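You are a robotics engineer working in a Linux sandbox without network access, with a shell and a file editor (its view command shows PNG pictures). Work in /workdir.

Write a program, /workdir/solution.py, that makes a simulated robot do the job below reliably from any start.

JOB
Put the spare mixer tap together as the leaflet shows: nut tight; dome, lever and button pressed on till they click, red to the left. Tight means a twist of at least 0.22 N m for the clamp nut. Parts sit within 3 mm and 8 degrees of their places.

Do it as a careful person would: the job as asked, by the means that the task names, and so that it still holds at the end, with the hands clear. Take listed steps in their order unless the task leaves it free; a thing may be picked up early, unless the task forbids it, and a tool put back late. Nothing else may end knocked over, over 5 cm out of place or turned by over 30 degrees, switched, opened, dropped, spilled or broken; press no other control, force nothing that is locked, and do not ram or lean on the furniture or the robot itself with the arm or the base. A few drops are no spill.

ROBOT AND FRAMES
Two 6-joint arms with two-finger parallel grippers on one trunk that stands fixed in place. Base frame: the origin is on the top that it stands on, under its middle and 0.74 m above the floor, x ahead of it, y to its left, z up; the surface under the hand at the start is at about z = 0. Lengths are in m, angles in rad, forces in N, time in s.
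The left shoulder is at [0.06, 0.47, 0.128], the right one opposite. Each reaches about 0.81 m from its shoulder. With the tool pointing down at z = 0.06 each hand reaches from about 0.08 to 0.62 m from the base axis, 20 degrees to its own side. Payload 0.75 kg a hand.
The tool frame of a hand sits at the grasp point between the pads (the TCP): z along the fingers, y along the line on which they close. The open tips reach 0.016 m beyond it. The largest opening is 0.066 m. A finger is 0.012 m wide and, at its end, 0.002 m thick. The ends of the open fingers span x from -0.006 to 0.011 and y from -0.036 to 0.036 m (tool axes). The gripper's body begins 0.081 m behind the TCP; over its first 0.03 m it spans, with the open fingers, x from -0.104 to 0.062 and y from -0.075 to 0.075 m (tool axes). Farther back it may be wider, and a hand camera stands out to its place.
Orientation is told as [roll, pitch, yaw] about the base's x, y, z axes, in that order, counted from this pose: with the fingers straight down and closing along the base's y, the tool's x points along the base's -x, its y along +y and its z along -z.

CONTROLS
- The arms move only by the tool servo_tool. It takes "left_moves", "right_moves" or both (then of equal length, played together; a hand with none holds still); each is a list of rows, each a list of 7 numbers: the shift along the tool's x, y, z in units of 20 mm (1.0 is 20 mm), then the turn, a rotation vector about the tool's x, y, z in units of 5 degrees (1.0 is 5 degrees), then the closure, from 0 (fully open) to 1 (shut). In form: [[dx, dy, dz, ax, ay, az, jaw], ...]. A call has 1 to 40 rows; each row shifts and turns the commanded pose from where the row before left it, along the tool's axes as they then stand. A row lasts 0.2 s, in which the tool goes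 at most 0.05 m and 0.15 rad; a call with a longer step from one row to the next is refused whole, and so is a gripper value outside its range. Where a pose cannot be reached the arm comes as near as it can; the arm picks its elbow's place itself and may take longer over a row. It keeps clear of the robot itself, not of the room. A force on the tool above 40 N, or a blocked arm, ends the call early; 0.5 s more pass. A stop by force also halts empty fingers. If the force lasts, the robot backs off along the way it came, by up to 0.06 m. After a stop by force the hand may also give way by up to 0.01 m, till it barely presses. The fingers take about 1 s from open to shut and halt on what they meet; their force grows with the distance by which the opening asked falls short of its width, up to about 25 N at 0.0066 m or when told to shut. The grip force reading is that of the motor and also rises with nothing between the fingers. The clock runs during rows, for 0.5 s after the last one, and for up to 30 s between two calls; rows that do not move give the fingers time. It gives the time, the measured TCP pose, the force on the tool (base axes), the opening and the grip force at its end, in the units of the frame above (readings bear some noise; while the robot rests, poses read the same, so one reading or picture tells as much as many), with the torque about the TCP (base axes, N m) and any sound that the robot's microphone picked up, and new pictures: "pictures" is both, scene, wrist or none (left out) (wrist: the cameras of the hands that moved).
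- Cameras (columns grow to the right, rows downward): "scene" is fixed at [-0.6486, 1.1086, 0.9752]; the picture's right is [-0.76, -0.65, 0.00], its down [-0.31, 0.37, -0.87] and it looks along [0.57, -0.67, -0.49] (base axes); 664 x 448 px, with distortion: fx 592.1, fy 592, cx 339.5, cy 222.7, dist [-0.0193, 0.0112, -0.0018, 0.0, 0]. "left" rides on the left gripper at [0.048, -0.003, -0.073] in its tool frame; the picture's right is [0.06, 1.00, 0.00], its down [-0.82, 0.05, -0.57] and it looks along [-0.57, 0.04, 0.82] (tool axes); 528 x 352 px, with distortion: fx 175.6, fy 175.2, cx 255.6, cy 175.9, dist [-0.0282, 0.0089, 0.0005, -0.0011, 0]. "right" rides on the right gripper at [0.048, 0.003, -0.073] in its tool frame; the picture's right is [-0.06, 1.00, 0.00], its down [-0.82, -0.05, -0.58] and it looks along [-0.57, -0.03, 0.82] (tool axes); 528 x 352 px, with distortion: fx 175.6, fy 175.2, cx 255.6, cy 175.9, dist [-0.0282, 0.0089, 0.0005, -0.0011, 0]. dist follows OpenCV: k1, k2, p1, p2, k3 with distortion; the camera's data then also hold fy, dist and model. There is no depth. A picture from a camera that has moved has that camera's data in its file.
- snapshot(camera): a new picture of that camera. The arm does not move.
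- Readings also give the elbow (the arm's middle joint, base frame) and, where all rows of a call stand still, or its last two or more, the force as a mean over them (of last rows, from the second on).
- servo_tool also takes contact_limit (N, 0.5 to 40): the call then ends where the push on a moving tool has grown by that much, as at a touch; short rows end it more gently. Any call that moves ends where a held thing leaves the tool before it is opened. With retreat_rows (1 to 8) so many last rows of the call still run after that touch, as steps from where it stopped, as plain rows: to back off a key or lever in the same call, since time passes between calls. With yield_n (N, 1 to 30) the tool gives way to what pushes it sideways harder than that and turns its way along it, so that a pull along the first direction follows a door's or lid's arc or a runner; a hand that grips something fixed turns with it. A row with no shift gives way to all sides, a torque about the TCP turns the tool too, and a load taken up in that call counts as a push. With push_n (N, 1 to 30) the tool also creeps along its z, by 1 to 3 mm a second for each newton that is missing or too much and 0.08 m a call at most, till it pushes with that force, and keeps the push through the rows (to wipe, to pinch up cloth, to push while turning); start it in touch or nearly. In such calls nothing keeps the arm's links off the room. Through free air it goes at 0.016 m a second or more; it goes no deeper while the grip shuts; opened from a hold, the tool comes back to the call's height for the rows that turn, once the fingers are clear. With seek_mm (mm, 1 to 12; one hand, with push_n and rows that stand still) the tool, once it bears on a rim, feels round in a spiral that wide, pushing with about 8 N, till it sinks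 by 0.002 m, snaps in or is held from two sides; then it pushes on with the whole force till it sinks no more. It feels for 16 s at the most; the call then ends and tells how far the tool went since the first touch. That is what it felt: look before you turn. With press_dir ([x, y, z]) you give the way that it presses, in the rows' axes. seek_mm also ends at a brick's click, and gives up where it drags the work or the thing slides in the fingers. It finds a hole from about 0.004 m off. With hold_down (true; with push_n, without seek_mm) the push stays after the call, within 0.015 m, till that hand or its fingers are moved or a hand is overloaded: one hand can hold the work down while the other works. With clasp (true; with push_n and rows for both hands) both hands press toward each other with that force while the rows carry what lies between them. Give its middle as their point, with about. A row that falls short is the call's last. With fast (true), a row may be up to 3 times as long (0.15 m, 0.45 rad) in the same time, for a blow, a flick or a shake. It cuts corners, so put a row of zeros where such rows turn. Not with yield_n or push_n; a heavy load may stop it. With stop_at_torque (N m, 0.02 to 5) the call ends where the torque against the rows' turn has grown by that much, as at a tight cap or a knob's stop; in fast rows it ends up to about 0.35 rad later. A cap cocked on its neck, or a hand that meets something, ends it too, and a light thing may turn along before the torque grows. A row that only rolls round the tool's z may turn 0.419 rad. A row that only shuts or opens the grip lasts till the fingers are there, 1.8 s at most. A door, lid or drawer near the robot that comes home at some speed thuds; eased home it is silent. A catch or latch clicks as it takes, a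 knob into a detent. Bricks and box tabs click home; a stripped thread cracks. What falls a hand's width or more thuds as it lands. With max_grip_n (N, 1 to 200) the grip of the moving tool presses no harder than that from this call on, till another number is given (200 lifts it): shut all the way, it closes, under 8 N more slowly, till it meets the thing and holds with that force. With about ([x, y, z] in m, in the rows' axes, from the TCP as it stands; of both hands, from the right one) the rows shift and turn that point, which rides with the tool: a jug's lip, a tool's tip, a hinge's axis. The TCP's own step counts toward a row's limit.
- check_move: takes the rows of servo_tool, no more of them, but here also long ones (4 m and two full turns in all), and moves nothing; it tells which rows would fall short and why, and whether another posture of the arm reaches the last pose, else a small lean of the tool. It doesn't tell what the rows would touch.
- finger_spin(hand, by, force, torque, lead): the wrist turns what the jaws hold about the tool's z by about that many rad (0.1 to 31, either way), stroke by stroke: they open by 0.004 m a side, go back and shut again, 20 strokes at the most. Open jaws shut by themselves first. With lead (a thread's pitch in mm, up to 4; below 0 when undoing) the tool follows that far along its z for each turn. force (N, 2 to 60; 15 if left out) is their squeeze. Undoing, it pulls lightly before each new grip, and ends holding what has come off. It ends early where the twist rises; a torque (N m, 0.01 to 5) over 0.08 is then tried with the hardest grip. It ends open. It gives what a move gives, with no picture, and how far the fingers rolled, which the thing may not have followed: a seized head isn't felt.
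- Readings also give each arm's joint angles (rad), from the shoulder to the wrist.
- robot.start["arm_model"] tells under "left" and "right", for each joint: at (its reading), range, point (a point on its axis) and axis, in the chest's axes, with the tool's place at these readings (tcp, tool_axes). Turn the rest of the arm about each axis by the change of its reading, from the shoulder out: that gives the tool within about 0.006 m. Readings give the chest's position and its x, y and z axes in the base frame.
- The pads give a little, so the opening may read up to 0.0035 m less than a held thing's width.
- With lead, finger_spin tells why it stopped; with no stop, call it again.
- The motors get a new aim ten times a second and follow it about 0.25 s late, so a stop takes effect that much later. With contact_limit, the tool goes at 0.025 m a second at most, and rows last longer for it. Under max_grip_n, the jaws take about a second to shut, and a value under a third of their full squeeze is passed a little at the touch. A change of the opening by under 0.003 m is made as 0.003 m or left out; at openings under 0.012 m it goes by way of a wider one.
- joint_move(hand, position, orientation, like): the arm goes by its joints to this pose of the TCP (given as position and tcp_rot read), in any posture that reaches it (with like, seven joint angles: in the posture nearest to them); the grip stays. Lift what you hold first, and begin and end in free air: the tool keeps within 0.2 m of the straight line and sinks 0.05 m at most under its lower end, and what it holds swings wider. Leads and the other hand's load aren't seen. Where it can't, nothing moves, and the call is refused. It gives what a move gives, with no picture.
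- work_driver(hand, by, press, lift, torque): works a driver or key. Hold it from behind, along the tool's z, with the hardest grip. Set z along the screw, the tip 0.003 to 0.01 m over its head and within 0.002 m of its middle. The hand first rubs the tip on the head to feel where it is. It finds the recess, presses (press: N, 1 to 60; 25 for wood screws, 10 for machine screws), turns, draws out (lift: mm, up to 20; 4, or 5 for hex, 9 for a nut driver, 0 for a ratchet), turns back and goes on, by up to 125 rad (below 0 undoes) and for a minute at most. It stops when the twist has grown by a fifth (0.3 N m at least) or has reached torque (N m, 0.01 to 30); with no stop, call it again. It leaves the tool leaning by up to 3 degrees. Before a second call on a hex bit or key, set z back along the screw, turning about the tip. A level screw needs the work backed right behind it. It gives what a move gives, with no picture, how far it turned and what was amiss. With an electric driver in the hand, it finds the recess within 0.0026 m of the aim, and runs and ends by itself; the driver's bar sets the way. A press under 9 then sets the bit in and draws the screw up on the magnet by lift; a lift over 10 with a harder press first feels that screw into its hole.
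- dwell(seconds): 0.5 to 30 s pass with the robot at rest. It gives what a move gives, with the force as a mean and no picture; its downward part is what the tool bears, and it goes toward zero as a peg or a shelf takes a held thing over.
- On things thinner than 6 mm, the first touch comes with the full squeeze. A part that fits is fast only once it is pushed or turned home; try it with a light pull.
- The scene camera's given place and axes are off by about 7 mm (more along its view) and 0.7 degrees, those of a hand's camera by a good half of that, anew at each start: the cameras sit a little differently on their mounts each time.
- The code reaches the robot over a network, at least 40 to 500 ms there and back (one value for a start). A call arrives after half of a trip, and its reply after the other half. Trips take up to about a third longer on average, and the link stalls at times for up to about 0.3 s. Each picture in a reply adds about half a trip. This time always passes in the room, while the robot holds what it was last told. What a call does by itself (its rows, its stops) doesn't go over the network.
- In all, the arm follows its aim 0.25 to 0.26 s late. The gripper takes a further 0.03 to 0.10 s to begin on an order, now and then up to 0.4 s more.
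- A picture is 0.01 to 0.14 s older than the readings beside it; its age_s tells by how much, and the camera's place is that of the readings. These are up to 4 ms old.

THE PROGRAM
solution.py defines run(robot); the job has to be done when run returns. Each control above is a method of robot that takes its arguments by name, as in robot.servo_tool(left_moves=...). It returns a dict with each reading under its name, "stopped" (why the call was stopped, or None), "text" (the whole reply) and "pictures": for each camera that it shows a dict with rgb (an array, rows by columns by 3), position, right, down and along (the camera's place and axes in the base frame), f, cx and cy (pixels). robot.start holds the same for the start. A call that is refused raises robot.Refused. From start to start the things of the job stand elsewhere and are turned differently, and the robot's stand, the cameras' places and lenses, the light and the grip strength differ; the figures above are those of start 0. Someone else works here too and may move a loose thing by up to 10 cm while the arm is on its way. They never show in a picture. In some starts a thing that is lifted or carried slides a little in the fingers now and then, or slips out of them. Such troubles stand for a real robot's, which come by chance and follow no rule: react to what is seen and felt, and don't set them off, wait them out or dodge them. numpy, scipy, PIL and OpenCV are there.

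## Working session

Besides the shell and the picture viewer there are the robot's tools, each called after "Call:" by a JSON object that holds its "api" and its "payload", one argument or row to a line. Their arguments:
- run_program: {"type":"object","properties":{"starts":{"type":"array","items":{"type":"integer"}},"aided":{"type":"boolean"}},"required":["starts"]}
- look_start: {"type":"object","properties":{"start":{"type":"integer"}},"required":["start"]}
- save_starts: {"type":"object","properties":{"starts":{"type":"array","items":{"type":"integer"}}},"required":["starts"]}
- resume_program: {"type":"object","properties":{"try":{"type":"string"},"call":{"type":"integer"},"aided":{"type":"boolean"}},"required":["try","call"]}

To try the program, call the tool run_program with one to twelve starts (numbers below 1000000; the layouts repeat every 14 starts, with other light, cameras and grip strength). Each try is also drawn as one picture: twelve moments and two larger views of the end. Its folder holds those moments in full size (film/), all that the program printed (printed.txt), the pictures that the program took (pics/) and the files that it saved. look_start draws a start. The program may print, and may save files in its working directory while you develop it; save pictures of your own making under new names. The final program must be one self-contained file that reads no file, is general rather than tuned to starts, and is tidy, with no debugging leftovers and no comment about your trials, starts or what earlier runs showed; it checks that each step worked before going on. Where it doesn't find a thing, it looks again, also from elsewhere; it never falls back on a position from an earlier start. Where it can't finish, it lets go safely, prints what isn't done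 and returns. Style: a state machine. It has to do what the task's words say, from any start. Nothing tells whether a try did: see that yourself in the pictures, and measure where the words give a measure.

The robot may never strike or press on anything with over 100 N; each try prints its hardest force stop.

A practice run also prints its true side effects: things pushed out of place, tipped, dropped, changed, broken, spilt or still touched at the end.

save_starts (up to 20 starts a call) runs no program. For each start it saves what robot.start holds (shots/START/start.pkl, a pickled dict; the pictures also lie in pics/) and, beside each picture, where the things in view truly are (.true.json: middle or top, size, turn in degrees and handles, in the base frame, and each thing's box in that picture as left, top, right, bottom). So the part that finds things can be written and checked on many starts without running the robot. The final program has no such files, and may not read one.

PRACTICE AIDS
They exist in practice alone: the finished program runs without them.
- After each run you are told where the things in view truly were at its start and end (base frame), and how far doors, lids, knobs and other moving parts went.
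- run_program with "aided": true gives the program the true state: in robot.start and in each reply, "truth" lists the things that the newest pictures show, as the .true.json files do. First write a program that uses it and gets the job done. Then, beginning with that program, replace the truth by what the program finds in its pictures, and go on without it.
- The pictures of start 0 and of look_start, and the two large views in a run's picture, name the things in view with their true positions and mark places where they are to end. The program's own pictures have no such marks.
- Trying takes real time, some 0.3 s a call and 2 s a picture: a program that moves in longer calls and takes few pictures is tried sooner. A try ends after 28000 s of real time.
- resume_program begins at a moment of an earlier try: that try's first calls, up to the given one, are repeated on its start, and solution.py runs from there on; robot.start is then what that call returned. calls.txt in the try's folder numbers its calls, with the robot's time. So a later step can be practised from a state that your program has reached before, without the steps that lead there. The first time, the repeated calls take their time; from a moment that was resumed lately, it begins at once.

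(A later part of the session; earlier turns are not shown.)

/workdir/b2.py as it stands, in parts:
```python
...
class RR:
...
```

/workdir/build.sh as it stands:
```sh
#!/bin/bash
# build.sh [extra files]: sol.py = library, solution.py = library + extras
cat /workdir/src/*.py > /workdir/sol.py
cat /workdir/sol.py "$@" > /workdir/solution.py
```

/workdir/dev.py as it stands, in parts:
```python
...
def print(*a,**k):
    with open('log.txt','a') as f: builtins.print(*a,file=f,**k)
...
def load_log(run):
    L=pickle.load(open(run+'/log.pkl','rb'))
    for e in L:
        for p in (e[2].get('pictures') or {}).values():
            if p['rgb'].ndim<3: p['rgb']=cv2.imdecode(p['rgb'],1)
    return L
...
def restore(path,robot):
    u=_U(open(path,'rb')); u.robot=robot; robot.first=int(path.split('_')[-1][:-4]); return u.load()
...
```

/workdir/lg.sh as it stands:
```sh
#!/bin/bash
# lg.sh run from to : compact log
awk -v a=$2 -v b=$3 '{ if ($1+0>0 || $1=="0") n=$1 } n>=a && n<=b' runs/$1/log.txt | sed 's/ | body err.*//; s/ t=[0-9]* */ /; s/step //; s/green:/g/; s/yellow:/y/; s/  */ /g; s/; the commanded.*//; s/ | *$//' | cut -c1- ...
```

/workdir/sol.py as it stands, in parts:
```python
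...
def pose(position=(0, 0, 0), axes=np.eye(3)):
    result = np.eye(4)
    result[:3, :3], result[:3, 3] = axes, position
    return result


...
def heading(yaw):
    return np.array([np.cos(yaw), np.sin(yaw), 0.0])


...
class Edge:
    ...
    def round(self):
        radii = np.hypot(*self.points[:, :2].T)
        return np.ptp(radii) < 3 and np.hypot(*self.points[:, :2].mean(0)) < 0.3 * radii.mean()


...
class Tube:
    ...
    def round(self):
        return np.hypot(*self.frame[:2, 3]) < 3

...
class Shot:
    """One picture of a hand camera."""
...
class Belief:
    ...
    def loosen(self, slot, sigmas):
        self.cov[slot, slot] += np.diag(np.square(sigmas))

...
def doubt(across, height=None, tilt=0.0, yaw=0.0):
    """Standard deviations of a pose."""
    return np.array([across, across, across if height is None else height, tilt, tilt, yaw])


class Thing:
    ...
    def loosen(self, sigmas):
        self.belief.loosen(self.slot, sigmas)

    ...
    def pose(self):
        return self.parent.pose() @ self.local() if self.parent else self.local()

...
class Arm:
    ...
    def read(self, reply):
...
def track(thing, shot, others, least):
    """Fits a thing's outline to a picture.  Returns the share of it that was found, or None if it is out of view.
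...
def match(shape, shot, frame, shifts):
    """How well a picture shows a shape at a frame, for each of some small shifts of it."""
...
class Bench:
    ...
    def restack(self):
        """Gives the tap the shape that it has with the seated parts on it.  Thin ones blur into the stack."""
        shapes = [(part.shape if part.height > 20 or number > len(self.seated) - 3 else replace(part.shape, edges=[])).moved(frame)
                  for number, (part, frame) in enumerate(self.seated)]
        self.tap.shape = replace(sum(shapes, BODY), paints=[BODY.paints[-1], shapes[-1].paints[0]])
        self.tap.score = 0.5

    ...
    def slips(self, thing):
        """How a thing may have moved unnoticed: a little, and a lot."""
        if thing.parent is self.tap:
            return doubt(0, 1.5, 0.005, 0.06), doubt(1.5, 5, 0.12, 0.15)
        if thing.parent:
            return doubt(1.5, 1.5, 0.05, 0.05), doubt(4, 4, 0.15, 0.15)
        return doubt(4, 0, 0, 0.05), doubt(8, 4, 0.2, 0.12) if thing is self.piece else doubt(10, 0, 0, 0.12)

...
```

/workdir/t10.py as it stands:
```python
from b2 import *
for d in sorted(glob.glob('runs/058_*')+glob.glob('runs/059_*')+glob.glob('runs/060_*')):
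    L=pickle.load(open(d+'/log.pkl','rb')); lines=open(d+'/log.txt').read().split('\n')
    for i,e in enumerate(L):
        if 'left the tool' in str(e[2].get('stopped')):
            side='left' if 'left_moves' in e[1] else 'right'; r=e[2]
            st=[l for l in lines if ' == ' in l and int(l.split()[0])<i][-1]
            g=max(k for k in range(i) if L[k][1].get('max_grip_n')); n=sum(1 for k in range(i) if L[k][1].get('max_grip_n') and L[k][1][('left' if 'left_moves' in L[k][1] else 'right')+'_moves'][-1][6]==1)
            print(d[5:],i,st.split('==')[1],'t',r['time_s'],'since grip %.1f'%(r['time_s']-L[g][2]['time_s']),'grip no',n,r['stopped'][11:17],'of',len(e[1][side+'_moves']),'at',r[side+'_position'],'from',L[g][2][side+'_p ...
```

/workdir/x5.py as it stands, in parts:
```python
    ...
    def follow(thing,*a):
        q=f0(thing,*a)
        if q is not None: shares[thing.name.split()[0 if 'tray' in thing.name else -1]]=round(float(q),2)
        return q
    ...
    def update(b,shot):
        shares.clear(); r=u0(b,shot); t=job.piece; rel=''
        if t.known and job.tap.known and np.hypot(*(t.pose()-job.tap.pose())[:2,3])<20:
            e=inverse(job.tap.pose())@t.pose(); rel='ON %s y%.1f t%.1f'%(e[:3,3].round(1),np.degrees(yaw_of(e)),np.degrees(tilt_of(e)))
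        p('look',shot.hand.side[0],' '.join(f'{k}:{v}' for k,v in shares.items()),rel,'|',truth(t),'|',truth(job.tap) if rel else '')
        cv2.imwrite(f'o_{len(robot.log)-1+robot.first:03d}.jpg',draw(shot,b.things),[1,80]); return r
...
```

Call:
{"api": "resume_program", "payload": {
  "try": "060_start22",
  "call": 663,
  "aided": true
}}

```text
start 22: the program ran to its end; ended at 1521 s after 32 calls; force stops 1, the hardest at 40 N; side effects: none; picture: runs/064_start22/film.png
truly, at the start (base frame, m): tap body middle [0.328, -0.013, 0.054], turned 28.0 degrees; base seal middle [0.26, 0.174, 0.014], turned -89.0 degrees; chrome plinth middle [0.24, -0.239, 0.009], turned -83.0 degrees; bearing ring middle [0.348, 0.176, 0.015], turned -89.0 degrees; swivel spout middle [0.378, 0.265, 0.033], turned -89.0 degrees; bearing ring middle [0.436, 0.178, 0.015], turned -89.0 degrees; tap cartridge middle [0.424, -0.304, 0.036], turned -83.0 degrees; clamp nut middle [0.327, -0.227, 0.012], turned -83.0 degrees; chrome dome middle [0.415, -0.216, 0.015], turned -83.0 degrees; tap lever middle [0.291, -0.321, 0.018], turned -83.0 degrees; index button middle [0.238, 0.262, 0.01], turned -89.0 degrees; green tray middle [0.347, 0.22, 0.013], turned -89.0 degrees; yellow tray middle [0.333, -0.271, 0.006], turned -83.0 degrees; tap leaflet middle [0.606, -0.04, 0.133], turned -91.0 degrees
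truly, at the end (base frame, m): tap body middle [0.328, -0.013, 0.054], turned 27.0 degrees; base seal middle [0.329, -0.013, 0.034], turned -91.0 degrees; chrome plinth middle [0.328, -0.013, 0.041], turned -68.0 degrees; bearing ring middle [0.328, -0.013, 0.095], turned -103.0 degrees; swivel spout middle [0.357, -0.069, 0.079], turned 28.0 degrees; bearing ring middle [0.328, -0.013, 0.049], turned -105.0 degrees; chrome dome middle [0.328, -0.013, 0.111], turned -54.0 degrees; tap lever middle [0.343, -0.042, 0.137], turned 28.0 degrees; index button middle [0.328, -0.013, 0.151], turned 28.0 degrees; yellow tray middle [0.334, -0.273, 0.006], turned -83.0 degrees; green tray middle [0.346, 0.221, 0.013], turned -89.0 degrees; yellow tea towel middle [0.288, -0.587, 0.028], its own corners [[0.285, -0.63, 0.001], [0.256, -0.708, 0.001], [0.338, -0.592, 0.001], [0.334, -0.452, 0.001]], 19% lying open
```

```bash
cd /workdir && ./lg.sh 064_start22 660 720 150; sed -i 's/h.read(r); s=Shot(h,r\[.pictures.\]\[h.side\]); job.tap.loosen/job.bench.seated and job.bench.restack(); &/' t14.py && cat > t17.py <<'EOF'
"""shares of the stacked tap with the present shapes, true place and 12 mm off"""
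from b2 import *
from collections import defaultdict
S=defaultdict(list); W=defaultdict(list)
for d in sorted(glob.glob('runs/060_start*')):
    lines=open(d+'/log.txt').read().split('\n'); L=None
    for i,l in enumerate(lines):
        m=re.match(r'(\d+) t=\d+ == (.*) (SET|CHECK)$',l)
        if not m: continue
        nxt=[k for k in lines[i+1:i+4] if ' look ' in k]
        if not nxt: continue
        L=L or load_log(d); job=restore(f'{d}/ck_{int(m.group(1)):03d}.pkl',RR()); h=job.hand
        r=L[int(nxt[0].split()[0])][2]
        if h.side not in r['pictures']: continue
        if job.bench.seated: job.bench.restack()
        h.read(r); s=Shot(h,r['pictures'][h.side]); job.tap.loosen(doubt(1.5,0,0,.015)); job.bench.update(s); B=job.bench
        S[len(B.seated)].append(track(job.tap,s,B.things,9))
        job.tap.base=pose(40*heading(i))@job.tap.base
        W[len(B.seated)].append(follow(job.tap,s,B.things,.45,B.slips(job.tap)) or 0)
for k in sorted(S): print(k,np.sort(S[k])[:4],np.median(S[k]).round(2),'| wrong',np.sort(W[k])[-4:])
EOF
./build.sh dev.py x5.py; python3 t17.py
```

```text
663 == index button FASTEN
666 button_turn -6
666 look l g1.0 y0.89 body:0.8 button:0.85 ON [ 0. 0. 147.7] y-13.3 t0.1 | button err [-0.5 2.7 0.9] y1 true z147 tilt0
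668 button_turn -0
668 look l y0.95 body:0.75 button:0.87 ON [ 0. -0.1 147.6] y-13.5 t0.1 | button err [-0.3 2.5 0.8] y1 true z147 tilt0
670 button_turn 0
670 look l y0.84 body:0.74 button:0.8 ON [ 0. -0.1 147.6] y-13.6 t0.1 | button err [-0.3 2.4 0.8] y1 true z147 tilt0
671 z158.7 e[0.1 0.3 -0.5] lead -2.8 op 65.9 F[-2 -3] lean 10 roll -6 
672 z152.0 e[-0.5 0.1 -1.2] lead -4.0 op 65.9 F[-5 -6] lean 10 roll -7 
673 grip (0,) -> 22.4
674 z152.2 e[0.1 -0.2 0.0] lead -3.4 op 22.4 F[17 6] lean 10 roll 7 
675 grip (66.0,) -> 65.9
679 button_turn -0
679 look l g1.0 y0.89 body:0.78 button:0.8 ON [ 0.1 -0.1 147.7] y0.2 t0.1 | button err [-0.3 2.5 1. ] y0 true z147 tilt0
681 button_turn -0
681 look l y0.93 body:0.76 button:0.85 ON [ 0.1 -0.3 147.7] y0.4 t0.1 | button err [-0.1 2.2 0.9] y1 true z147 tilt0
683 button_turn -1
683 look l y0.93 body:0.83 button:0.92 ON [ 0.1 -0.3 147.7] y-0.3 t0.1 | button err [-0. 2.2 0.9] y-0 true z147 tilt0
684 z165.5 e[-0.3 -0.5 0.6] lead -1.4 op 5.5 F[11 4] lean 10 roll 0 
685 z162.9 e[-1.0 -0.2 2.0] lead 0.5 op 5.5 F[-18 -9] lean 10 roll 0 
686 z158.3 e[0.9 0.6 -0.6] lead -0.1 op 5.5 F[23 12] lean 10 roll -0 
687 z158.1 e[0.3 0.6 11.8] lead 11.9 op 5.7 F[-3 5] lean 12 roll -0 
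688 z157.8 e[0.0 0.6 3.6] lead 15.5 op 5.7 F[-1 8] lean 10 roll 0 
 >> 26 servo_tool ['heard: snap']
689 z157.1 e[0.5 0.5 3.4] lead 18.9 op 5.7 F[11 17] lean 11 roll 0 
690 == index button CHECK
693 button_turn 1
693 look l g1.0 y0.89 body:0.75 button:0.75 ON [ 0. -0. 146.5] y0.5 t0.0 | button err [-0.5 2.5 0.8] y1 true z146 tilt0
693 == index button CLEAR
694 grip (66.0,) -> 65.9
695 == END waiting 0
0 [0.75 0.76 0.76 0.77] 0.8 | wrong [0.19 0.21 0.22 0.83]
1 [0.62 0.7  0.72 0.73] 0.78 | wrong [0.16 0.19 0.22 0.82]
2 [0.53 0.6  0.62 0.64] 0.71 | wrong [0.19 0.2  0.2  0.21]
3 [0.67 0.68 0.7  0.7 ] 0.75 | wrong [0.21 0.26 0.27 0.61]
4 [0.57 0.59 0.6  0.61] 0.68 | wrong [0.2  0.25 0.26 0.58]
5 [0.6  0.62 0.62 0.62] 0.66 | wrong [0.24 0.25 0.59 0.65]
6 [0.55 0.57 0.59 0.6 ] 0.67 | wrong [0.21 0.26 0.27 0.34]
7 [0.54 0.61 0.61 0.63] 0.7 | wrong [0.2  0.27 0.3  0.61]
8 [0.57 0.63 0.63 0.66] 0.75 | wrong [0.59 0.62 0.73 0.8 ]
9 [0.58 0.65 0.67 0.68] 0.72 | wrong [0.25 0.28 0.28 0.29]
```

```bash
cd /workdir && ./build.sh dev.py x5.py && cp solution.py bak/solution_065.py && cat sm.sh
```

```text
#!/bin/bash
# summary of runs: sm.sh 059
for d in /workdir/runs/$1_start*; do echo "## ${d##*start}: $(grep '== END' $d/log.txt | cut -d' ' -f1,2,5,6) | $(awk '/ == /{n=$1} /^[a-zT]/{print n": "$0}' $d/log.txt | sed 's/stopped in row [0-9]* //; s/; the commanded.*//; s/ where it should be//' | cut -c1-90 | head -${2:-6} | tr '\n' ';')"; done
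```

Call:
{"api": "run_program", "payload": {
  "starts": [34,35,36,37,38,39,40,41,42,43,45,46],
  "aided": true
}}

```text
start 34: the program ran to its end; ended at 1074 s after 578 calls; force stops 2, the hardest at 42 N; side effects: none; picture: runs/065_start34/film.png
truly, at the start (base frame, m): tap body middle [0.284, -0.021, 0.054], turned 114.0 degrees; base seal middle [0.261, 0.187, 0.014], turned -88.0 degrees; chrome plinth middle [0.245, -0.236, 0.009], turned -88.0 degrees; bearing ring middle [0.349, 0.19, 0.015], turned -88.0 degrees; swivel spout middle [0.378, 0.279, 0.033], turned -88.0 degrees; bearing ring middle [0.437, 0.193, 0.015], turned -88.0 degrees; tap cartridge middle [0.423, -0.319, 0.036], turned -88.0 degrees; clamp nut middle [0.333, -0.234, 0.012], turned -88.0 degrees; chrome dome middle [0.421, -0.231, 0.015], turned -88.0 degrees; tap lever middle [0.289, -0.323, 0.018], turned -88.0 degrees; index button middle [0.276, 0.376, 0.006], turned -89.0 degrees; green tray middle [0.348, 0.234, 0.013], turned -88.0 degrees; yellow tray middle [0.335, -0.277, 0.006], turned -88.0 degrees; tap leaflet middle [0.61, -0.052, 0.133], turned -89.0 degrees
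truly, at the end (base frame, m): tap body middle [0.283, -0.021, 0.054], turned 114.0 degrees; base seal middle [0.283, -0.022, 0.034], turned -94.0 degrees; chrome plinth middle [0.283, -0.022, 0.041], turned -70.0 degrees; bearing ring middle [0.283, -0.021, 0.095], turned -109.0 degrees; swivel spout middle [0.341, 0.004, 0.079], turned 113.0 degrees; bearing ring middle [0.283, -0.022, 0.049], turned -125.0 degrees; chrome dome middle [0.283, -0.021, 0.111], turned -54.0 degrees; tap lever middle [0.313, -0.008, 0.137], turned 114.0 degrees; index button middle [0.283, -0.021, 0.151], turned 114.0 degrees; yellow tray middle [0.335, -0.277, 0.006], turned -88.0 degrees; green tray middle [0.347, 0.234, 0.013], turned -88.0 degrees; yellow tea towel middle [0.288, -0.587, 0.028], its own corners [[0.285, -0.63, 0.001], [0.256, -0.708, 0.001], [0.338, -0.592, 0.001], [0.334, -0.452, 0.001]], 19% lying open

start 35: the program ran to its end; ended at 708 s after 338 calls; force stops 4, the hardest at 42 N; side effects: none; picture: runs/065_start35/film.png
truly, at the start (base frame, m): tap body middle [0.318, -0.013, 0.054], turned -67.0 degrees; base seal middle [0.254, 0.185, 0.014], turned -94.0 degrees; chrome plinth middle [0.242, -0.21, 0.009], turned -90.0 degrees; bearing ring middle [0.342, 0.18, 0.015], turned -94.0 degrees; swivel spout middle [0.38, 0.266, 0.033], turned -94.0 degrees; bearing ring middle [0.43, 0.175, 0.015], turned -94.0 degrees; tap cartridge middle [0.417, -0.298, 0.036], turned -90.0 degrees; clamp nut middle [0.33, -0.21, 0.012], turned -90.0 degrees; chrome dome middle [0.418, -0.21, 0.015], turned -90.0 degrees; tap lever middle [0.283, -0.298, 0.018], turned -90.0 degrees; index button middle [0.24, 0.275, 0.01],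 turned -94.0 degrees; green tray middle [0.345, 0.224, 0.013], turned -94.0 degrees; yellow tray middle [0.331, -0.254, 0.006], turned -90.0 degrees; tap leaflet middle [0.61, 0.004, 0.133], turned -91.0 degrees
truly, at the end (base frame, m): tap body middle [0.349, 0.047, 0.054], turned -70.0 degrees; base seal middle [0.348, 0.047, 0.034], turned -94.0 degrees; chrome plinth middle [0.228, -0.288, 0.014], turned -69.0 degrees; bearing ring middle [0.355, 0.209, 0.015], turned -88.0 degrees; swivel spout middle [0.385, 0.299, 0.033], turned -88.0 degrees; bearing ring middle [0.443, 0.213, 0.015], turned -88.0 degrees; tap cartridge middle [0.423, -0.294, 0.036], turned -90.0 degrees; clamp nut middle [0.337, -0.206, 0.012], turned -90.0 degrees; chrome dome middle [0.425, -0.206, 0.015], turned -90.0 degrees; tap lever middle [0.289, -0.295, 0.014], turned -87.0 degrees; index button middle [0.244, 0.294, 0.01], turned -88.0 degrees; green tray middle [0.354, 0.255, 0.013], turned -88.0 degrees; yellow tray middle [0.337, -0.25, 0.006], turned -90.0 degrees; yellow tea towel middle [0.288, -0.587, 0.028], its own corners [[0.285, -0.63, 0.001], [0.256, -0.708, 0.001], [0.338, -0.592, 0.001], [0.334, -0.452, 0.001]], 19% lying open

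start 36: the program ran to its end; ended at 1284 s after 676 calls; force stops 2, the hardest at 42 N; side effects: none; picture: runs/065_start36/film.png
truly, at the start (base frame, m): tap body middle [0.328, -0.013, 0.054], turned 28.0 degrees; base seal middle [0.26, 0.174, 0.014], turned -89.0 degrees; chrome plinth middle [0.24, -0.239, 0.009], turned -83.0 degrees; bearing ring middle [0.348, 0.176, 0.015], turned -89.0 degrees; swivel spout middle [0.378, 0.265, 0.033], turned -89.0 degrees; bearing ring middle [0.436, 0.178, 0.015], turned -89.0 degrees; tap cartridge middle [0.424, -0.304, 0.036], turned -83.0 degrees; clamp nut middle [0.327, -0.227, 0.012], turned -83.0 degrees; chrome dome middle [0.415, -0.216, 0.015], turned -83.0 degrees; tap lever middle [0.291, -0.321, 0.018], turned -83.0 degrees; index button middle [0.238, 0.262, 0.01], turned -89.0 degrees; green tray middle [0.347, 0.22, 0.013], turned -89.0 degrees; yellow tray middle [0.333, -0.271, 0.006], turned -83.0 degrees; tap leaflet middle [0.606, -0.04, 0.133], turned -91.0 degrees
truly, at the end (base frame, m): tap body middle [0.327, -0.014, 0.054], turned 28.0 degrees; base seal middle [0.326, -0.014, 0.034], turned -130.0 degrees; chrome plinth middle [0.327, -0.013, 0.041], turned -64.0 degrees; bearing ring middle [0.327, -0.013, 0.049], turned -94.0 degrees; swivel spout middle [0.357, -0.069, 0.079], turned 28.0 degrees; bearing ring middle [0.326, -0.013, 0.095], turned -104.0 degrees; chrome dome middle [0.327, -0.014, 0.111], turned -50.0 degrees; tap lever middle [0.342, -0.042, 0.137], turned 29.0 degrees; index button middle [0.327, -0.014, 0.151], turned 29.0 degrees; yellow tray middle [0.333, -0.271, 0.006], turned -83.0 degrees; green tray middle [0.346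, 0.22, 0.013], turned -89.0 degrees; yellow tea towel middle [0.288, -0.587, 0.028], its own corners [[0.285, -0.63, 0.001], [0.256, -0.708, 0.001], [0.338, -0.592, 0.001], [0.334, -0.452, 0.001]], 19% lying open

start 37: the program ran to its end; ended at 1036 s after 583 calls; force stops 0; side effects: none; picture: runs/065_start37/film.png
truly, at the start (base frame, m): tap body middle [0.345, -0.017, 0.054], turned -28.0 degrees; base seal middle [0.232, 0.184, 0.014], turned -94.0 degrees; chrome plinth middle [0.24, -0.233, 0.009], turned -85.0 degrees; bearing ring middle [0.32, 0.178, 0.015], turned -94.0 degrees; swivel spout middle [0.358, 0.264, 0.033], turned -94.0 degrees; bearing ring middle [0.408, 0.172, 0.015], turned -94.0 degrees; tap cartridge middle [0.421, -0.306, 0.036], turned -85.0 degrees; clamp nut middle [0.328, -0.226, 0.012], turned -85.0 degrees; chrome dome middle [0.415, -0.218, 0.015], turned -85.0 degrees; tap lever middle [0.288, -0.318, 0.018], turned -85.0 degrees; index button middle [0.259, 0.381, 0.006], turned 65.0 degrees; green tray middle [0.323, 0.222, 0.013], turned -94.0 degrees; yellow tray middle [0.331, -0.27, 0.006], turned -85.0 degrees; tap leaflet middle [0.607, -0.028, 0.133], turned -92.0 degrees
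truly, at the end (base frame, m): tap body middle [0.344, -0.018, 0.054], turned -28.0 degrees; base seal middle [0.344, -0.018, 0.034], turned -87.0 degrees; chrome plinth middle [0.344, -0.017, 0.041], turned -64.0 degrees; bearing ring middle [0.345, -0.018, 0.094], turned -110.0 degrees; swivel spout middle [0.315, -0.073, 0.079], turned -28.0 degrees; bearing ring middle [0.344, -0.017, 0.049], turned -111.0 degrees; chrome dome middle [0.344, -0.018, 0.111], turned -56.0 degrees; tap lever middle [0.33, -0.046, 0.137], turned -27.0 degrees; index button middle [0.345, -0.017, 0.151], turned -27.0 degrees; yellow tray middle [0.331, -0.27, 0.006], turned -85.0 degrees; green tray middle [0.323, 0.222, 0.013], turned -94.0 degrees; yellow tea towel middle [0.288, -0.587, 0.028], its own corners [[0.285, -0.63, 0.001], [0.256, -0.708, 0.001], [0.338, -0.592, 0.001], [0.334, -0.452, 0.001]], 19% lying open

start 38: the program ran to its end; ended at 1084 s after 586 calls; force stops 1, the hardest at 40 N; side effects: none; picture: runs/065_start38/film.png
truly, at the start (base frame, m): tap body middle [0.331, -0.007, 0.054], turned 109.0 degrees; base seal middle [0.252, 0.191, 0.014], turned -90.0 degrees; chrome plinth middle [0.249, -0.229, 0.009], turned -84.0 degrees; bearing ring middle [0.34, 0.191, 0.015], turned -90.0 degrees; swivel spout middle [0.372, 0.279, 0.033], turned -90.0 degrees; bearing ring middle [0.428, 0.191, 0.015], turned -90.0 degrees; tap cartridge middle [0.432, -0.299, 0.036], turned -84.0 degrees; clamp nut middle [0.337, -0.22, 0.012], turned -84.0 degrees; chrome dome middle [0.424, -0.211, 0.015], turned -84.0 degrees; tap lever middle [0.298, -0.313, 0.018], turned -84.0 degrees; index button middle [0.217, 0.363, 0.006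], turned -86.0 degrees; green tray middle [0.34, 0.235, 0.013], turned -90.0 degrees; yellow tray middle [0.341, -0.264, 0.006], turned -84.0 degrees; tap leaflet middle [0.615, -0.015, 0.133], turned -90.0 degrees
truly, at the end (base frame, m): tap body middle [0.331, -0.007, 0.054], turned 109.0 degrees; base seal middle [0.331, -0.007, 0.034], turned -91.0 degrees; chrome plinth middle [0.331, -0.008, 0.041], turned -69.0 degrees; bearing ring middle [0.331, -0.007, 0.094], turned -104.0 degrees; swivel spout middle [0.391, 0.013, 0.079], turned 109.0 degrees; bearing ring middle [0.331, -0.007, 0.049], turned -120.0 degrees; chrome dome middle [0.331, -0.007, 0.111], turned -56.0 degrees; tap lever middle [0.362, 0.004, 0.137], turned 110.0 degrees; index button middle [0.331, -0.007, 0.151], turned 110.0 degrees; yellow tray middle [0.341, -0.264, 0.006], turned -84.0 degrees; green tray middle [0.339, 0.235, 0.013], turned -90.0 degrees; yellow tea towel middle [0.288, -0.587, 0.028], its own corners [[0.285, -0.63, 0.001], [0.256, -0.708, 0.001], [0.338, -0.592, 0.001], [0.334, -0.452, 0.001]], 19% lying open

start 39: the program ran to its end; ended at 1023 s after 430 calls; force stops 1, the hardest at 40 N; side effects: none; picture: runs/065_start39/film.png
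truly, at the start (base frame, m): tap body middle [0.397, -0.018, 0.054], turned 70.0 degrees; base seal middle [0.262, 0.172, 0.014], turned -82.0 degrees; chrome plinth middle [0.251, -0.212, 0.009], turned -94.0 degrees; bearing ring middle [0.349, 0.184, 0.015], turned -82.0 degrees; swivel spout middle [0.369, 0.276, 0.033], turned -82.0 degrees; bearing ring middle [0.436, 0.196, 0.015], turned -82.0 degrees; tap cartridge middle [0.419, -0.311, 0.036], turned -94.0 degrees; clamp nut middle [0.339, -0.218, 0.012], turned -94.0 degrees; chrome dome middle [0.426, -0.223, 0.015], turned -94.0 degrees; tap lever middle [0.285, -0.302, 0.018], turned -94.0 degrees; index button middle [0.214, 0.25, 0.01], turned -9.0 degrees; green tray middle [0.343, 0.228, 0.013], turned -82.0 degrees; yellow tray middle [0.336, -0.261, 0.006], turned -94.0 degrees; tap leaflet middle [0.616, -0.016, 0.133], turned -89.0 degrees
truly, at the end (base frame, m): tap body middle [0.397, -0.018, 0.054], turned 70.0 degrees; base seal middle [0.397, -0.017, 0.034], turned -85.0 degrees; chrome plinth middle [0.397, -0.017, 0.041], turned -99.0 degrees; bearing ring middle [0.397, -0.018, 0.049], turned -90.0 degrees; swivel spout middle [0.457, -0.035, 0.079], turned 73.0 degrees; bearing ring middle [0.397, -0.018, 0.094], turned -108.0 degrees; tap cartridge middle [0.419, -0.311, 0.036], turned -94.0 degrees; clamp nut middle [0.339, -0.218, 0.012], turned -94.0 degrees; chrome dome middle [0.426, -0.223, 0.015], turned -94.0 degrees; tap lever middle [0.285, -0.302, 0.018], turned -94.0 degrees; index button middle [0.214, 0.25, 0.01], turned -9.0 degrees; yellow tray middle [0.336, -0.261, 0.006], turned -94.0 degrees; green tray middle [0.343, 0.228, 0.013], turned -82.0 degrees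; yellow tea towel middle [0.288, -0.587, 0.028], its own corners [[0.285, -0.63, 0.001], [0.256, -0.708, 0.001], [0.338, -0.592, 0.001], [0.334, -0.452, 0.001]], 19% lying open

start 40: the program ran to its end; ended at 1114 s after 577 calls; force stops 1, the hardest at 42 N; side effects: none; picture: runs/065_start40/film.png
truly, at the start (base frame, m): tap body middle [0.331, 0.005, 0.054], turned 74.0 degrees; base seal middle [0.252, 0.191, 0.014], turned -90.0 degrees; chrome plinth middle [0.257, -0.203, 0.009], turned -96.0 degrees; bearing ring middle [0.34, 0.191, 0.015], turned -90.0 degrees; swivel spout middle [0.372, 0.279, 0.033], turned -90.0 degrees; bearing ring middle [0.428, 0.191, 0.015], turned -90.0 degrees; tap cartridge middle [0.422, -0.307, 0.036], turned -96.0 degrees; clamp nut middle [0.344, -0.211, 0.012], turned -96.0 degrees; chrome dome middle [0.432, -0.22, 0.015], turned -96.0 degrees; tap lever middle [0.289, -0.294, 0.018], turned -96.0 degrees; index button middle [0.25, 0.309, 0.01], turned 174.0 degrees; yellow tray middle [0.34, -0.255, 0.006], turned -96.0 degrees; green tray middle [0.34, 0.235, 0.013], turned -90.0 degrees; tap leaflet middle [0.615, -0.015, 0.133], turned -90.0 degrees; yellow tea towel middle [0.288, -0.587, 0.028], its own corners [[0.285, -0.63, 0.001], [0.256, -0.708, 0.001], [0.338, -0.592, 0.001], [0.334, -0.453, 0.001]], 19% lying open
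truly, at the end (base frame, m): tap body middle [0.329, 0.005, 0.054], turned 75.0 degrees; base seal middle [0.329, 0.005, 0.034], turned -87.0 degrees; chrome plinth middle [0.329, 0.005, 0.041], turned -90.0 degrees; bearing ring middle [0.329, 0.005, 0.049], turned -105.0 degrees; swivel spout middle [0.39, -0.011, 0.079], turned 75.0 degrees; bearing ring middle [0.329, 0.005, 0.094], turned -105.0 degrees; chrome dome middle [0.329, 0.005, 0.111], turned -65.0 degrees; tap lever middle [0.361, -0.003, 0.137], turned 75.0 degrees; index button middle [0.329, 0.006, 0.151], turned 74.0 degrees; yellow tray middle [0.34, -0.255, 0.006], turned -96.0 degrees; green tray middle [0.34, 0.235, 0.013], turned -90.0 degrees; yellow tea towel middle [0.288, -0.587, 0.028], its own corners [[0.285, -0.63, 0.001], [0.256, -0.708, 0.001], [0.338, -0.592, 0.001], [0.334, -0.453, 0.001]], 19% lying open

start 41: the program ran to its end; ended at 1201 s after 636 calls; force stops 3, the hardest at 42 N; side effects: none; picture: runs/065_start41/film.png
truly, at the start (base frame, m): tap body middle [0.368, -0.023, 0.054], turned 148.0 degrees; base seal middle [0.257, 0.187, 0.014], turned -91.0 degrees; chrome plinth middle [0.245, -0.215, 0.009], turned -87.0 degrees; bearing ring middle [0.345, 0.186, 0.015], turned -91.0 degrees; swivel spout middle [0.379, 0.273, 0.033], turned -91.0 degrees; bearing ring middle [0.433, 0.185, 0.015], turned -91.0 degrees; tap cartridge middle [0.424, -0.293, 0.036], turned -87.0 degrees; clamp nut middle [0.332, -0.21, 0.012], turned -87.0 degrees; chrome dome middle [0.42, -0.205, 0.015], turned -87.0 degrees; tap lever middle [0.29, -0.3, 0.018], turned -87.0 degrees; index button middle [0.285, 0.348, 0.006], turned -179.0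 degrees; yellow tray middle [0.335, -0.254, 0.006], turned -87.0 degrees; green tray middle [0.346, 0.23, 0.013], turned -91.0 degrees; tap leaflet middle [0.602, -0.079, 0.133], turned -90.0 degrees; yellow tea towel middle [0.288, -0.587, 0.028], its own corners [[0.285, -0.63, 0.001], [0.256, -0.708, 0.001], [0.338, -0.592, 0.001], [0.334, -0.452, 0.001]], 19% lying open
truly, at the end (base frame, m): tap body middle [0.367, -0.023, 0.054], turned 147.0 degrees; base seal middle [0.367, -0.023, 0.034], turned -87.0 degrees; chrome plinth middle [0.367, -0.023, 0.041], turned -93.0 degrees; bearing ring middle [0.367, -0.023, 0.049], turned -107.0 degrees; swivel spout middle [0.402, 0.03, 0.079], turned 147.0 degrees; bearing ring middle [0.367, -0.023, 0.094], turned -101.0 degrees; clamp nut middle [0.367, -0.023, 0.105], turned -92.0 degrees; chrome dome middle [0.367, -0.023, 0.111], turned -62.0 degrees; tap lever middle [0.385, 0.005, 0.137], turned 147.0 degrees; index button middle [0.367, -0.022, 0.151], turned 147.0 degrees; yellow tray middle [0.335, -0.253, 0.006], turned -87.0 degrees; green tray middle [0.346, 0.23, 0.013], turned -91.0 degrees; yellow tea towel middle [0.288, -0.587, 0.028], its own corners [[0.285, -0.63, 0.001], [0.256, -0.708, 0.001], [0.338, -0.592, 0.001], [0.334, -0.452, 0.001]], 19% lying open; tap leaflet middle [0.602, -0.079, 0.133], turned -90.0 degrees

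start 42: the program ran to its end; ended at 1326 s after 942 calls; force stops 1, the hardest at 40 N; side effects: none; picture: runs/065_start42/film.png
truly, at the start (base frame, m): tap body middle [0.352, -0.004, 0.054], turned -153.0 degrees; base seal middle [0.241, 0.176, 0.014], turned -89.0 degrees; chrome plinth middle [0.249, -0.229, 0.009], turned -91.0 degrees; bearing ring middle [0.329, 0.177, 0.015], turned -89.0 degrees; swivel spout middle [0.359, 0.266, 0.033], turned -89.0 degrees; bearing ring middle [0.417, 0.179, 0.015], turned -89.0 degrees; tap cartridge middle [0.422, -0.319, 0.036], turned -91.0 degrees; clamp nut middle [0.337, -0.23, 0.012], turned -91.0 degrees; chrome dome middle [0.425, -0.232, 0.015], turned -91.0 degrees; tap lever middle [0.288, -0.318, 0.018], turned -91.0 degrees; index button middle [0.2, 0.373, 0.006], turned -87.0 degrees; yellow tray middle [0.336, -0.274, 0.006], turned -91.0 degrees; green tray middle [0.328, 0.221, 0.013], turned -89.0 degrees; tap leaflet middle [0.607, 0.015, 0.133], turned -90.0 degrees
truly, at the end (base frame, m): tap body middle [0.349, -0.006, 0.054], turned -155.0 degrees; base seal middle [0.349, -0.006, 0.034], turned -90.0 degrees; chrome plinth middle [0.349, -0.006, 0.041], turned -94.0 degrees; bearing ring middle [0.349, -0.006, 0.095], turned -108.0 degrees; swivel spout middle [0.322, 0.051, 0.079], turned -155.0 degrees; bearing ring middle [0.349, -0.006, 0.049], turned -124.0 degrees; chrome dome middle [0.349, -0.006, 0.111], turned -63.0 degrees; tap lever middle [0.336, 0.025, 0.137], turned -156.0 degrees; index button middle [0.2, 0.373, 0.006], turned -87.0 degrees; yellow tray middle [0.337, -0.274, 0.006], turned -91.0 degrees; green tray middle [0.328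, 0.221, 0.013], turned -89.0 degrees; yellow tea towel middle [0.288, -0.587, 0.028], its own corners [[0.285, -0.63, 0.001], [0.256, -0.708, 0.001], [0.338, -0.592, 0.001], [0.334, -0.452, 0.001]], 19% lying open

start 43: the program ran to its end; ended at 1075 s after 582 calls; force stops 2, the hardest at 42 N; side effects: none; picture: runs/065_start43/film.png
truly, at the start (base frame, m): tap body middle [0.29, -0.002, 0.054], turned 135.0 degrees; base seal middle [0.249, 0.197, 0.014], turned -91.0 degrees; chrome plinth middle [0.252, -0.218, 0.009], turned -89.0 degrees; bearing ring middle [0.337, 0.196, 0.015], turned -91.0 degrees; swivel spout middle [0.371, 0.283, 0.033], turned -91.0 degrees; bearing ring middle [0.425, 0.194, 0.015], turned -91.0 degrees; tap cartridge middle [0.428, -0.303, 0.036], turned -89.0 degrees; clamp nut middle [0.34, -0.216, 0.012], turned -89.0 degrees; chrome dome middle [0.427, -0.215, 0.015], turned -89.0 degrees; tap lever middle [0.294, -0.305, 0.018], turned -89.0 degrees; index button middle [0.26, 0.381, 0.006], turned 152.0 degrees; green tray middle [0.338, 0.24, 0.013], turned -91.0 degrees; yellow tray middle [0.34, -0.26, 0.006], turned -89.0 degrees; tap leaflet middle [0.604, -0.001, 0.133], turned -90.0 degrees
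truly, at the end (base frame, m): tap body middle [0.29, -0.002, 0.054], turned 135.0 degrees; base seal middle [0.29, -0.002, 0.034], turned -100.0 degrees; chrome plinth middle [0.29, -0.003, 0.041], turned -71.0 degrees; bearing ring middle [0.29, -0.002, 0.095], turned -111.0 degrees; swivel spout middle [0.335, 0.042, 0.079], turned 134.0 degrees; bearing ring middle [0.29, -0.002, 0.049], turned -125.0 degrees; chrome dome middle [0.29, -0.002, 0.111], turned -56.0 degrees; tap lever middle [0.313, 0.021, 0.137], turned 134.0 degrees; index button middle [0.29, -0.002, 0.151], turned 135.0 degrees; yellow tray middle [0.34, -0.26, 0.006], turned -89.0 degrees; green tray middle [0.337, 0.24, 0.013], turned -91.0 degrees; yellow tea towel middle [0.288, -0.587, 0.028], its own corners [[0.285, -0.63, 0.001], [0.256, -0.708, 0.001], [0.338, -0.592, 0.001], [0.334, -0.453, 0.001]], 19% lying open

start 45: the program ran to its end; ended at 1088 s after 589 calls; force stops 2, the hardest at 41 N; side effects: none; picture: runs/065_start45/film.png
truly, at the start (base frame, m): tap body middle [0.282, 0.0, 0.054], turned -130.0 degrees; base seal middle [0.252, 0.191, 0.014], turned -90.0 degrees; chrome plinth middle [0.252, -0.221, 0.009], turned -90.0 degrees; bearing ring middle [0.34, 0.191, 0.015], turned -90.0 degrees; swivel spout middle [0.372, 0.279, 0.033], turned -90.0 degrees; bearing ring middle [0.428, 0.191, 0.015], turned -90.0 degrees; tap cartridge middle [0.427, -0.309, 0.036], turned -90.0 degrees; clamp nut middle [0.34, -0.221, 0.012], turned -90.0 degrees; chrome dome middle [0.428, -0.221, 0.015], turned -90.0 degrees; tap lever middle [0.292, -0.309, 0.018], turned -90.0 degrees; index button middle [0.271, 0.378, 0.006], turned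 40.0 degrees; yellow tray middle [0.34, -0.265, 0.006], turned -90.0 degrees; green tray middle [0.34, 0.235, 0.013], turned -90.0 degrees; tap leaflet middle [0.606, -0.002, 0.133], turned -87.0 degrees; yellow tea towel middle [0.288, -0.587, 0.028], its own corners [[0.285, -0.63, 0.001], [0.256, -0.708, 0.001], [0.338, -0.592, 0.001], [0.334, -0.453, 0.001]], 19% lying open
truly, at the end (base frame, m): tap body middle [0.282, 0.0, 0.054], turned -130.0 degrees; base seal middle [0.282, 0.0, 0.034], turned -93.0 degrees; chrome plinth middle [0.282, 0.0, 0.041], turned -70.0 degrees; bearing ring middle [0.282, 0.0, 0.095], turned -107.0 degrees; swivel spout middle [0.232, 0.038, 0.079], turned -127.0 degrees; bearing ring middle [0.282, 0.0, 0.049], turned -124.0 degrees; chrome dome middle [0.282, 0.0, 0.111], turned -54.0 degrees; tap lever middle [0.257, 0.022, 0.137], turned -131.0 degrees; index button middle [0.282, 0.0, 0.151], turned -129.0 degrees; yellow tray middle [0.34, -0.265, 0.006], turned -90.0 degrees; green tray middle [0.338, 0.235, 0.013], turned -90.0 degrees; yellow tea towel middle [0.288, -0.587, 0.028], its own corners [[0.285, -0.63, 0.001], [0.256, -0.708, 0.001], [0.338, -0.592, 0.001], [0.334, -0.453, 0.001]], 19% lying open

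start 46: the program ran to its end; ended at 1428 s after 852 calls; force stops 17, the hardest at 57 N; side effects: none; picture: runs/065_start46/film.png
truly, at the start (base frame, m): tap body middle [0.314, -0.042, 0.054], turned -24.0 degrees; base seal middle [0.209, 0.193, 0.014], turned -89.0 degrees; chrome plinth middle [0.202, -0.221, 0.009], turned -90.0 degrees; bearing ring middle [0.297, 0.194, 0.015], turned -89.0 degrees; swivel spout middle [0.328, 0.283, 0.033], turned -89.0 degrees; bearing ring middle [0.385, 0.196, 0.015], turned -89.0 degrees; tap cartridge middle [0.377, -0.309, 0.036], turned -90.0 degrees; clamp nut middle [0.29, -0.221, 0.012], turned -90.0 degrees; chrome dome middle [0.378, -0.221, 0.015], turned -90.0 degrees; tap lever middle [0.242, -0.309, 0.018], turned -90.0 degrees; index button middle [0.166, 0.35, 0.006], turned -124.0 degrees; yellow tray middle [0.29, -0.265, 0.006], turned -90.0 degrees; tap leaflet middle [0.565, 0.019, 0.133], turned -90.0 degrees; green tray middle [0.296, 0.238, 0.013], turned -89.0 degrees
truly, at the end (base frame, m): tap body middle [0.316, -0.039, 0.054], turned -23.0 degrees; base seal middle [0.316, -0.039, 0.034], turned -103.0 degrees; chrome plinth middle [0.316, -0.039, 0.041], turned -91.0 degrees; bearing ring middle [0.316, -0.039, 0.094], turned -107.0 degrees; swivel spout middle [0.292, -0.098, 0.079], turned -23.0 degrees; bearing ring middle [0.316, -0.039, 0.049], turned -107.0 degrees; chrome dome middle [0.316, -0.039, 0.111], turned -76.0 degrees; tap lever middle [0.303, -0.069, 0.137], turned -22.0 degrees; index button middle [0.159, 0.39, 0.006], turned -149.0 degrees; green tray middle [0.279, 0.258, 0.013], turned -98.0 degrees; yellow tray middle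 [0.288, -0.263, 0.006], turned -89.0 degrees; yellow tea towel middle [0.238, -0.587, 0.028], its own corners [[0.235, -0.63, 0.001], [0.206, -0.708, 0.001], [0.288, -0.592, 0.001], [0.284, -0.453, 0.001]], 19% lying open; tap leaflet middle [0.565, 0.019, 0.133], turned -90.0 degrees
```

```bash
cd /workdir && ./sm.sh 065 10; sed -i "s#for d in sorted(glob.glob('runs/058_\*')+glob.glob('runs/059_\*')+glob.glob('runs/060_\*')):#for d in sorted(glob.glob(f'runs/{sys.argv[1]}_*')):#" t10.py; python3 t10.py 065 | cut -c1-170
```

```text
## 34: 578 t=1074 waiting 0 | 
## 35: 338 t=708 waiting 9 | 101: chrome plinth, carry: (right hand): the force on the tool passed its limit at 40 N (t;102: chrome plinth, carry: (right hand): the force on the tool passed its limit at 40 N (t;129: chrome plinth, carry: the tap is out of reach with this grip;129: chrome plinth, carry: the tap is out of reach with this grip;139: chrome plinth, pick: (right hand): the held thing left the tool;175: chrome plinth, carry: the tap is not seen under it;233: chrome plinth, carry: the tap is out of reach with this grip;253: chrome plinth, recover: (right hand): the held thing left the tool;275: chrome plinth, carry: the tap is not seen under it;335: chrome plinth, give_up: (right hand): the held thing left the tool;
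## 36: 676 t=1284 waiting 0 | 263: upper bearing ring, set: it is not seen on the tap;
## 37: 583 t=1036 waiting 0 | 
## 38: 586 t=1084 waiting 0 | 
## 39: 430 t=1023 waiting 6 | 304: upper bearing ring, set: it is not seen on the tap;321: upper bearing ring, find: the upper bearing ring is nowhere to be seen;375: upper bearing ring, find: the upper bearing ring is nowhere to be seen;
## 40: 577 t=1114 waiting 0 | 
## 41: 636 t=1201 waiting 0 | 72: base seal, check: it is not down in its place;
## 42: 942 t=1326 waiting 1 | 354: clamp nut, pick: the clamp nut is not seen;508: lever, pick: (right hand): the held thing left the tool;529: lever, pick: (right hand): the held thing left the tool;610: index button, pick: the left arm cannot go there;649: index button, pick: the left arm cannot go there;686: index button, pick: the left arm cannot go there;727: index button, pick: the left arm cannot go there;765: index button, pick: the left arm cannot go there;810: index button, pick: the left arm cannot go there;827: index button, pick: the left arm cannot go there;
## 43: 582 t=1074 waiting 0 | 
## 45: 589 t=1088 waiting 0 | 
## 46: 852 t=1428 waiting 1 | 82: base seal, check: it is not down in its place;518: lever, pick: the lever is not seen;585: index button, pick: the fingers do not hold it;619: index button, pick: the fingers do not hold it;649: index button, pick: the left arm cannot go there;681: index button, recover: the left arm cannot go there;687: index button, pick: the fingers do not hold it;725: index button, pick: the left arm cannot go there;753: index button, pick: the left arm cannot go there;785: index button, pick: the left arm cannot go there;
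065_start35 154  chrome plinth PICK t 292.2 since grip 4.8 grip no 4 row 8  of 8 at [0.2587, -0.211, 0.0685] from [0.2577, -0.2089, 0.0224] op 0.0541 0.0541 0.0 None
065_start35 256  chrome plinth RECOVER t 524.3 since grip 199.0 grip no 5 row 5  of 8 at [0.2618, -0.2081, 0.0304] from [0.26, -0.2076, 0.0245] op 0.0534 0.0534 0.0 None
065_start35 336  chrome plinth GIVE_UP t 704.5 since grip 152.4 grip no 6 row 6  of 17 at [0.2448, -0.2651, 0.1926] from [0.2541, -0.2019, 0.0239] op 0.0534 0.0532 0.0 th
065_start42 525  lever PICK t 951.9 since grip 4.3 grip no 15 row 8  of 8 at [0.3231, -0.3182, 0.0677] from [0.3201, -0.3171, 0.0223] op 0.0426 0.0426 0.0 None
065_start42 544  lever PICK t 991.2 since grip 3.9 grip no 16 row 6  of 8 at [0.3252, -0.3213, 0.0644] from [0.3238, -0.3206, 0.0226] op 0.0426 0.0426 0.0 None
```

```bash
cd /workdir && ./lg.sh 065_start35 84 140 190 | head -70; ./lg.sh 065_start39 290 322 170
```

```text
86 look r y0.29 body:0.3 plinth:0.53 | plinth err [-4.5 3.4 -3.9] y90 true z4 tilt0
88 look r y0.4 body:0.31 plinth:0.51 | plinth err [-2.5 4.5 -3.9] y89 true z4 tilt0
90 look r y0.35 body:0.24 plinth:0.47 | plinth err [ 0.1 6.5 -3.9] y89 true z4 tilt0
91 z13.6 e[-0.5 0.3 0.0] lead -0.2 op 65.9 F[2 0] lean 5 roll 5 
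92 z13.3 e[3.3 0.3 8.8] lead 8.9 op 65.7 F[-2 21] lean 6 roll 5 
 >> 93 servo_tool ['stopped in row 5 (right hand): the force on the tool passed its limit at 42 N (the readings are from after the stop)
93 z13.4 e[3.5 0.4 8.9] lead -0.4 op 65.9 F[-5 -0] lean 6 roll 4 
94 z13.4 e[3.6 0.1 8.9] lead 9.1 op 65.5 F[-7 19] lean 6 roll 4 
 >> 95 servo_tool ['stopped in row 5 (right hand): the force on the tool passed its limit at 40 N (the readings are from after the stop)
95 z13.4 e[3.6 0.2 8.9] lead -0.4 op 65.7 F[-4 1] lean 6 roll 5 
96 z13.3 e[3.8 0.3 8.8] lead 9.1 op 65.7 F[3 18] lean 6 roll 4 
97 look r y0.4 body:0.29 plinth:0.92 | plinth err [-2.1 5.3 7.4] y89 true z4 tilt0
98 grip (0, 200) -> 53.400000000000006
100 z56.5 e[1.5 -0.9 0.1] lead -4.1 op 53.4 F[1 -2] lean 7 roll 5 
101 look r y0.41 body:0.28 plinth:0.97 | plinth err [-2.9 5.7 6.1] y92 true z51 tilt0
101 == chrome plinth CARRY
 >> 102 servo_tool ['stopped in row 16 (right hand): the force on the tool passed its limit at 40 N (the readings are from after the stop)
chrome plinth, carry: stopped in row 16 (right hand): the force on the tool passed its limit at 40 N (the readings are from after the stop)
102 == chrome plinth RECOVER
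102 == chrome plinth CARRY
 >> 103 servo_tool ['stopped in row 6 (right hand): the force on the tool passed its limit at 40 N (the readings are from after the stop)
chrome plinth, carry: stopped in row 6 (right hand): the force on the tool passed its limit at 40 N (the readings are from after the stop)
103 == chrome plinth RECOVER
105 z27.3 e[-1.1 -1.1 -0.7] lead 2.5 op 53.4 F[-3 -3] lean 6 roll 5 
106 z15.2 e[-0.5 1.8 -0.0] lead 2.6 op 53.4 F[-0 -4] lean 6 roll 5 
107 z12.8 e[2.5 0.5 9.0] lead 12.0 op 53.4 F[-9 18] lean 7 roll 5 
108 grip (68.7,) -> 65.19999999999999
110 grip (79.9,) -> 65.9
111 == chrome plinth FIND
113 look r y0.4 body:0.16 |
113 search [(1.07, 254, -202, 0), (0.72, 318, 23, 0), (0.64, 776, -161, 0)]
113 == chrome plinth PICK
117 look r y0.65 body:0.39 plinth:0.51 | plinth err [ 1.2 9.6 -3.8] y94 true z4 tilt0
119 look r y0.71 body:0.66 plinth:0.94 | plinth err [-0.1 7.1 4.3] y94 true z4 tilt0
121 look r body:0.66 plinth:0.9 | plinth err [-0.9 7.8 4. ] y94 true z4 tilt0
122 z20.6 e[-0.6 -1.3 -0.8] lead 1.5 op 65.9 F[-1 -2] lean 5 roll 50 
123 z13.1 e[0.4 1.3 0.8] lead 2.3 op 65.9 F[2 0] lean 5 roll 50 
124 z13.0 e[-0.6 0.4 0.6] lead 3.0 op 65.9 F[-6 -2] lean 5 roll 51 
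125 look r body:0.76 plinth:0.86 | plinth err [-0.9 8. 4.2] y94 true z4 tilt0
126 grip (0, 200) -> 55.300000000000004
128 z54.1 e[-0.3 0.4 0.9] lead 1.3 op 55.3 F[2 -2] lean 5 roll 50 
129 look r y0.67 body:0.68 plinth:0.96 | plinth err [-1.8 7.8 3.9] y93 true z51 tilt0
129 == chrome plinth CARRY
chrome plinth, carry: the tap is out of reach with this grip
129 == chrome plinth RECOVER
129 == chrome plinth CARRY
chrome plinth, carry: the tap is out of reach with this grip
129 == chrome plinth RECOVER
131 z23.8 e[-1.2 0.1 -1.0] lead 2.1 op 54.9 F[-5 -4] lean 5 roll 51 
132 z12.3 e[1.3 -0.2 0.5] lead 2.4 op 54.9 F[-0 -1] lean 5 roll 51 
133 z8.4 e[2.6 1.1 7.6] lead 10.3 op 54.9 F[-5 12] lean 6 roll 50 
134 grip (68.7,) -> 65.5
136 grip (79.9,) -> 65.9
137 == chrome plinth FIND
139 look r y0.11 body:0.29 |
139 search [(1.12, 256, -199, 0), (0.73, 317, 19, 0), (0.64, 756, -165, 0)]
139 == chrome plinth PICK
291 look l g1.0 body:0.81 ring:0.84 | ring err [ 4.7 -1.9 -3. ] y82 true z12 tilt0
293 look l g1.0 body:0.89 ring:0.89 | ring err [ 4.5 -1.8 -2.1] y82 true z12 tilt0
295 look l g1.0 ring:0.89 | ring err [ 3.9 -1.6 -0.5] y82 true z12 tilt0
296 z20.0 e[1.1 0.5 0.1] lead 2.7 op 66.1 F[-8 -2] lean 15 roll 6 
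297 z8.0 e[0.6 -0.2 -0.9] lead 1.7 op 66.1 F[6 -1] lean 15 roll 6 
298 look l g1.0 ring:0.84 | ring err [ 3.9 -1.6 -0.5] y82 true z12 tilt0
299 grip (0, 15) -> 51.8
301 z53.9 e[1.1 1.1 0.4] lead -0.4 op 51.8 F[12 2] lean 15 roll 6 
302 look l g1.0 body:0.59 ring:0.88 | ring err [ 4.2 -1.8 0.1] y82 true z57 tilt0
302 == upper bearing ring CARRY
304 look l y1.0 body:0.68 ring:0.78 ON [ 0.2 -3.1 145.3] y-95.7 t0.5 | ring err [ 4.6 -1.9 1.8] y83 true z144 tilt1
304 == upper bearing ring SET
306 look l y0.95 body:0.68 ring:0.82 ON [ 0.3 -2. 121.9] y-95.3 t0.2 | ring err [ 4.8 -1.4 1.4] y82 true z121 tilt0
307 z113.2 e[0.9 2.1 -0.9] lead -0.7 op 51.8 F[-6 -5] lean 16 roll -0 
308 look l y0.94 body:0.66 ring:0.88 ON [ 1.1 -1.8 116.5] y-95.5 t0.2 | ring err [ 4.9 -1.6 1. ] y83 true z116 tilt1
309 z111.0 e[-0.6 -0.2 -1.2] lead -1.5 op 51.8 F[3 -2] lean 15 roll 0 
310 look l y0.98 body:0.66 ring:0.9 ON [ 0.2 0.5 114. ] y-95.4 t0.2 | ring err [ 4.5 -0.7 0.6] y83 true z114 tilt0
311 z105.5 e[0.4 -0.6 0.4] lead -0.8 op 51.8 F[21 5] lean 15 roll 0 
312 z94.9 e[0.2 -0.2 1.4] lead 0.5 op 51.8 F[17 1] lean 16 roll -0 
313 z92.1 e[0.2 0.2 6.0] lead 6.5 op 51.8 F[17 8] lean 16 roll -0 
314 z92.4 e[0.3 0.2 4.3] lead 10.7 op 51.8 F[-6 1] lean 16 roll 0 
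315 z92.3 e[0.3 0.3 3.9] lead 14.6 op 51.8 F[-20 -2] lean 16 roll 0 
316 grip (66,) -> 65.9
319 look l g1.0 y0.95 body:0.7 |
319 ON TAP? False 
upper bearing ring, set: it is not seen on the tap
319 == upper bearing ring RECOVER
320 grip (79.9,) -> 65.9
321 == upper bearing ring FIND
```

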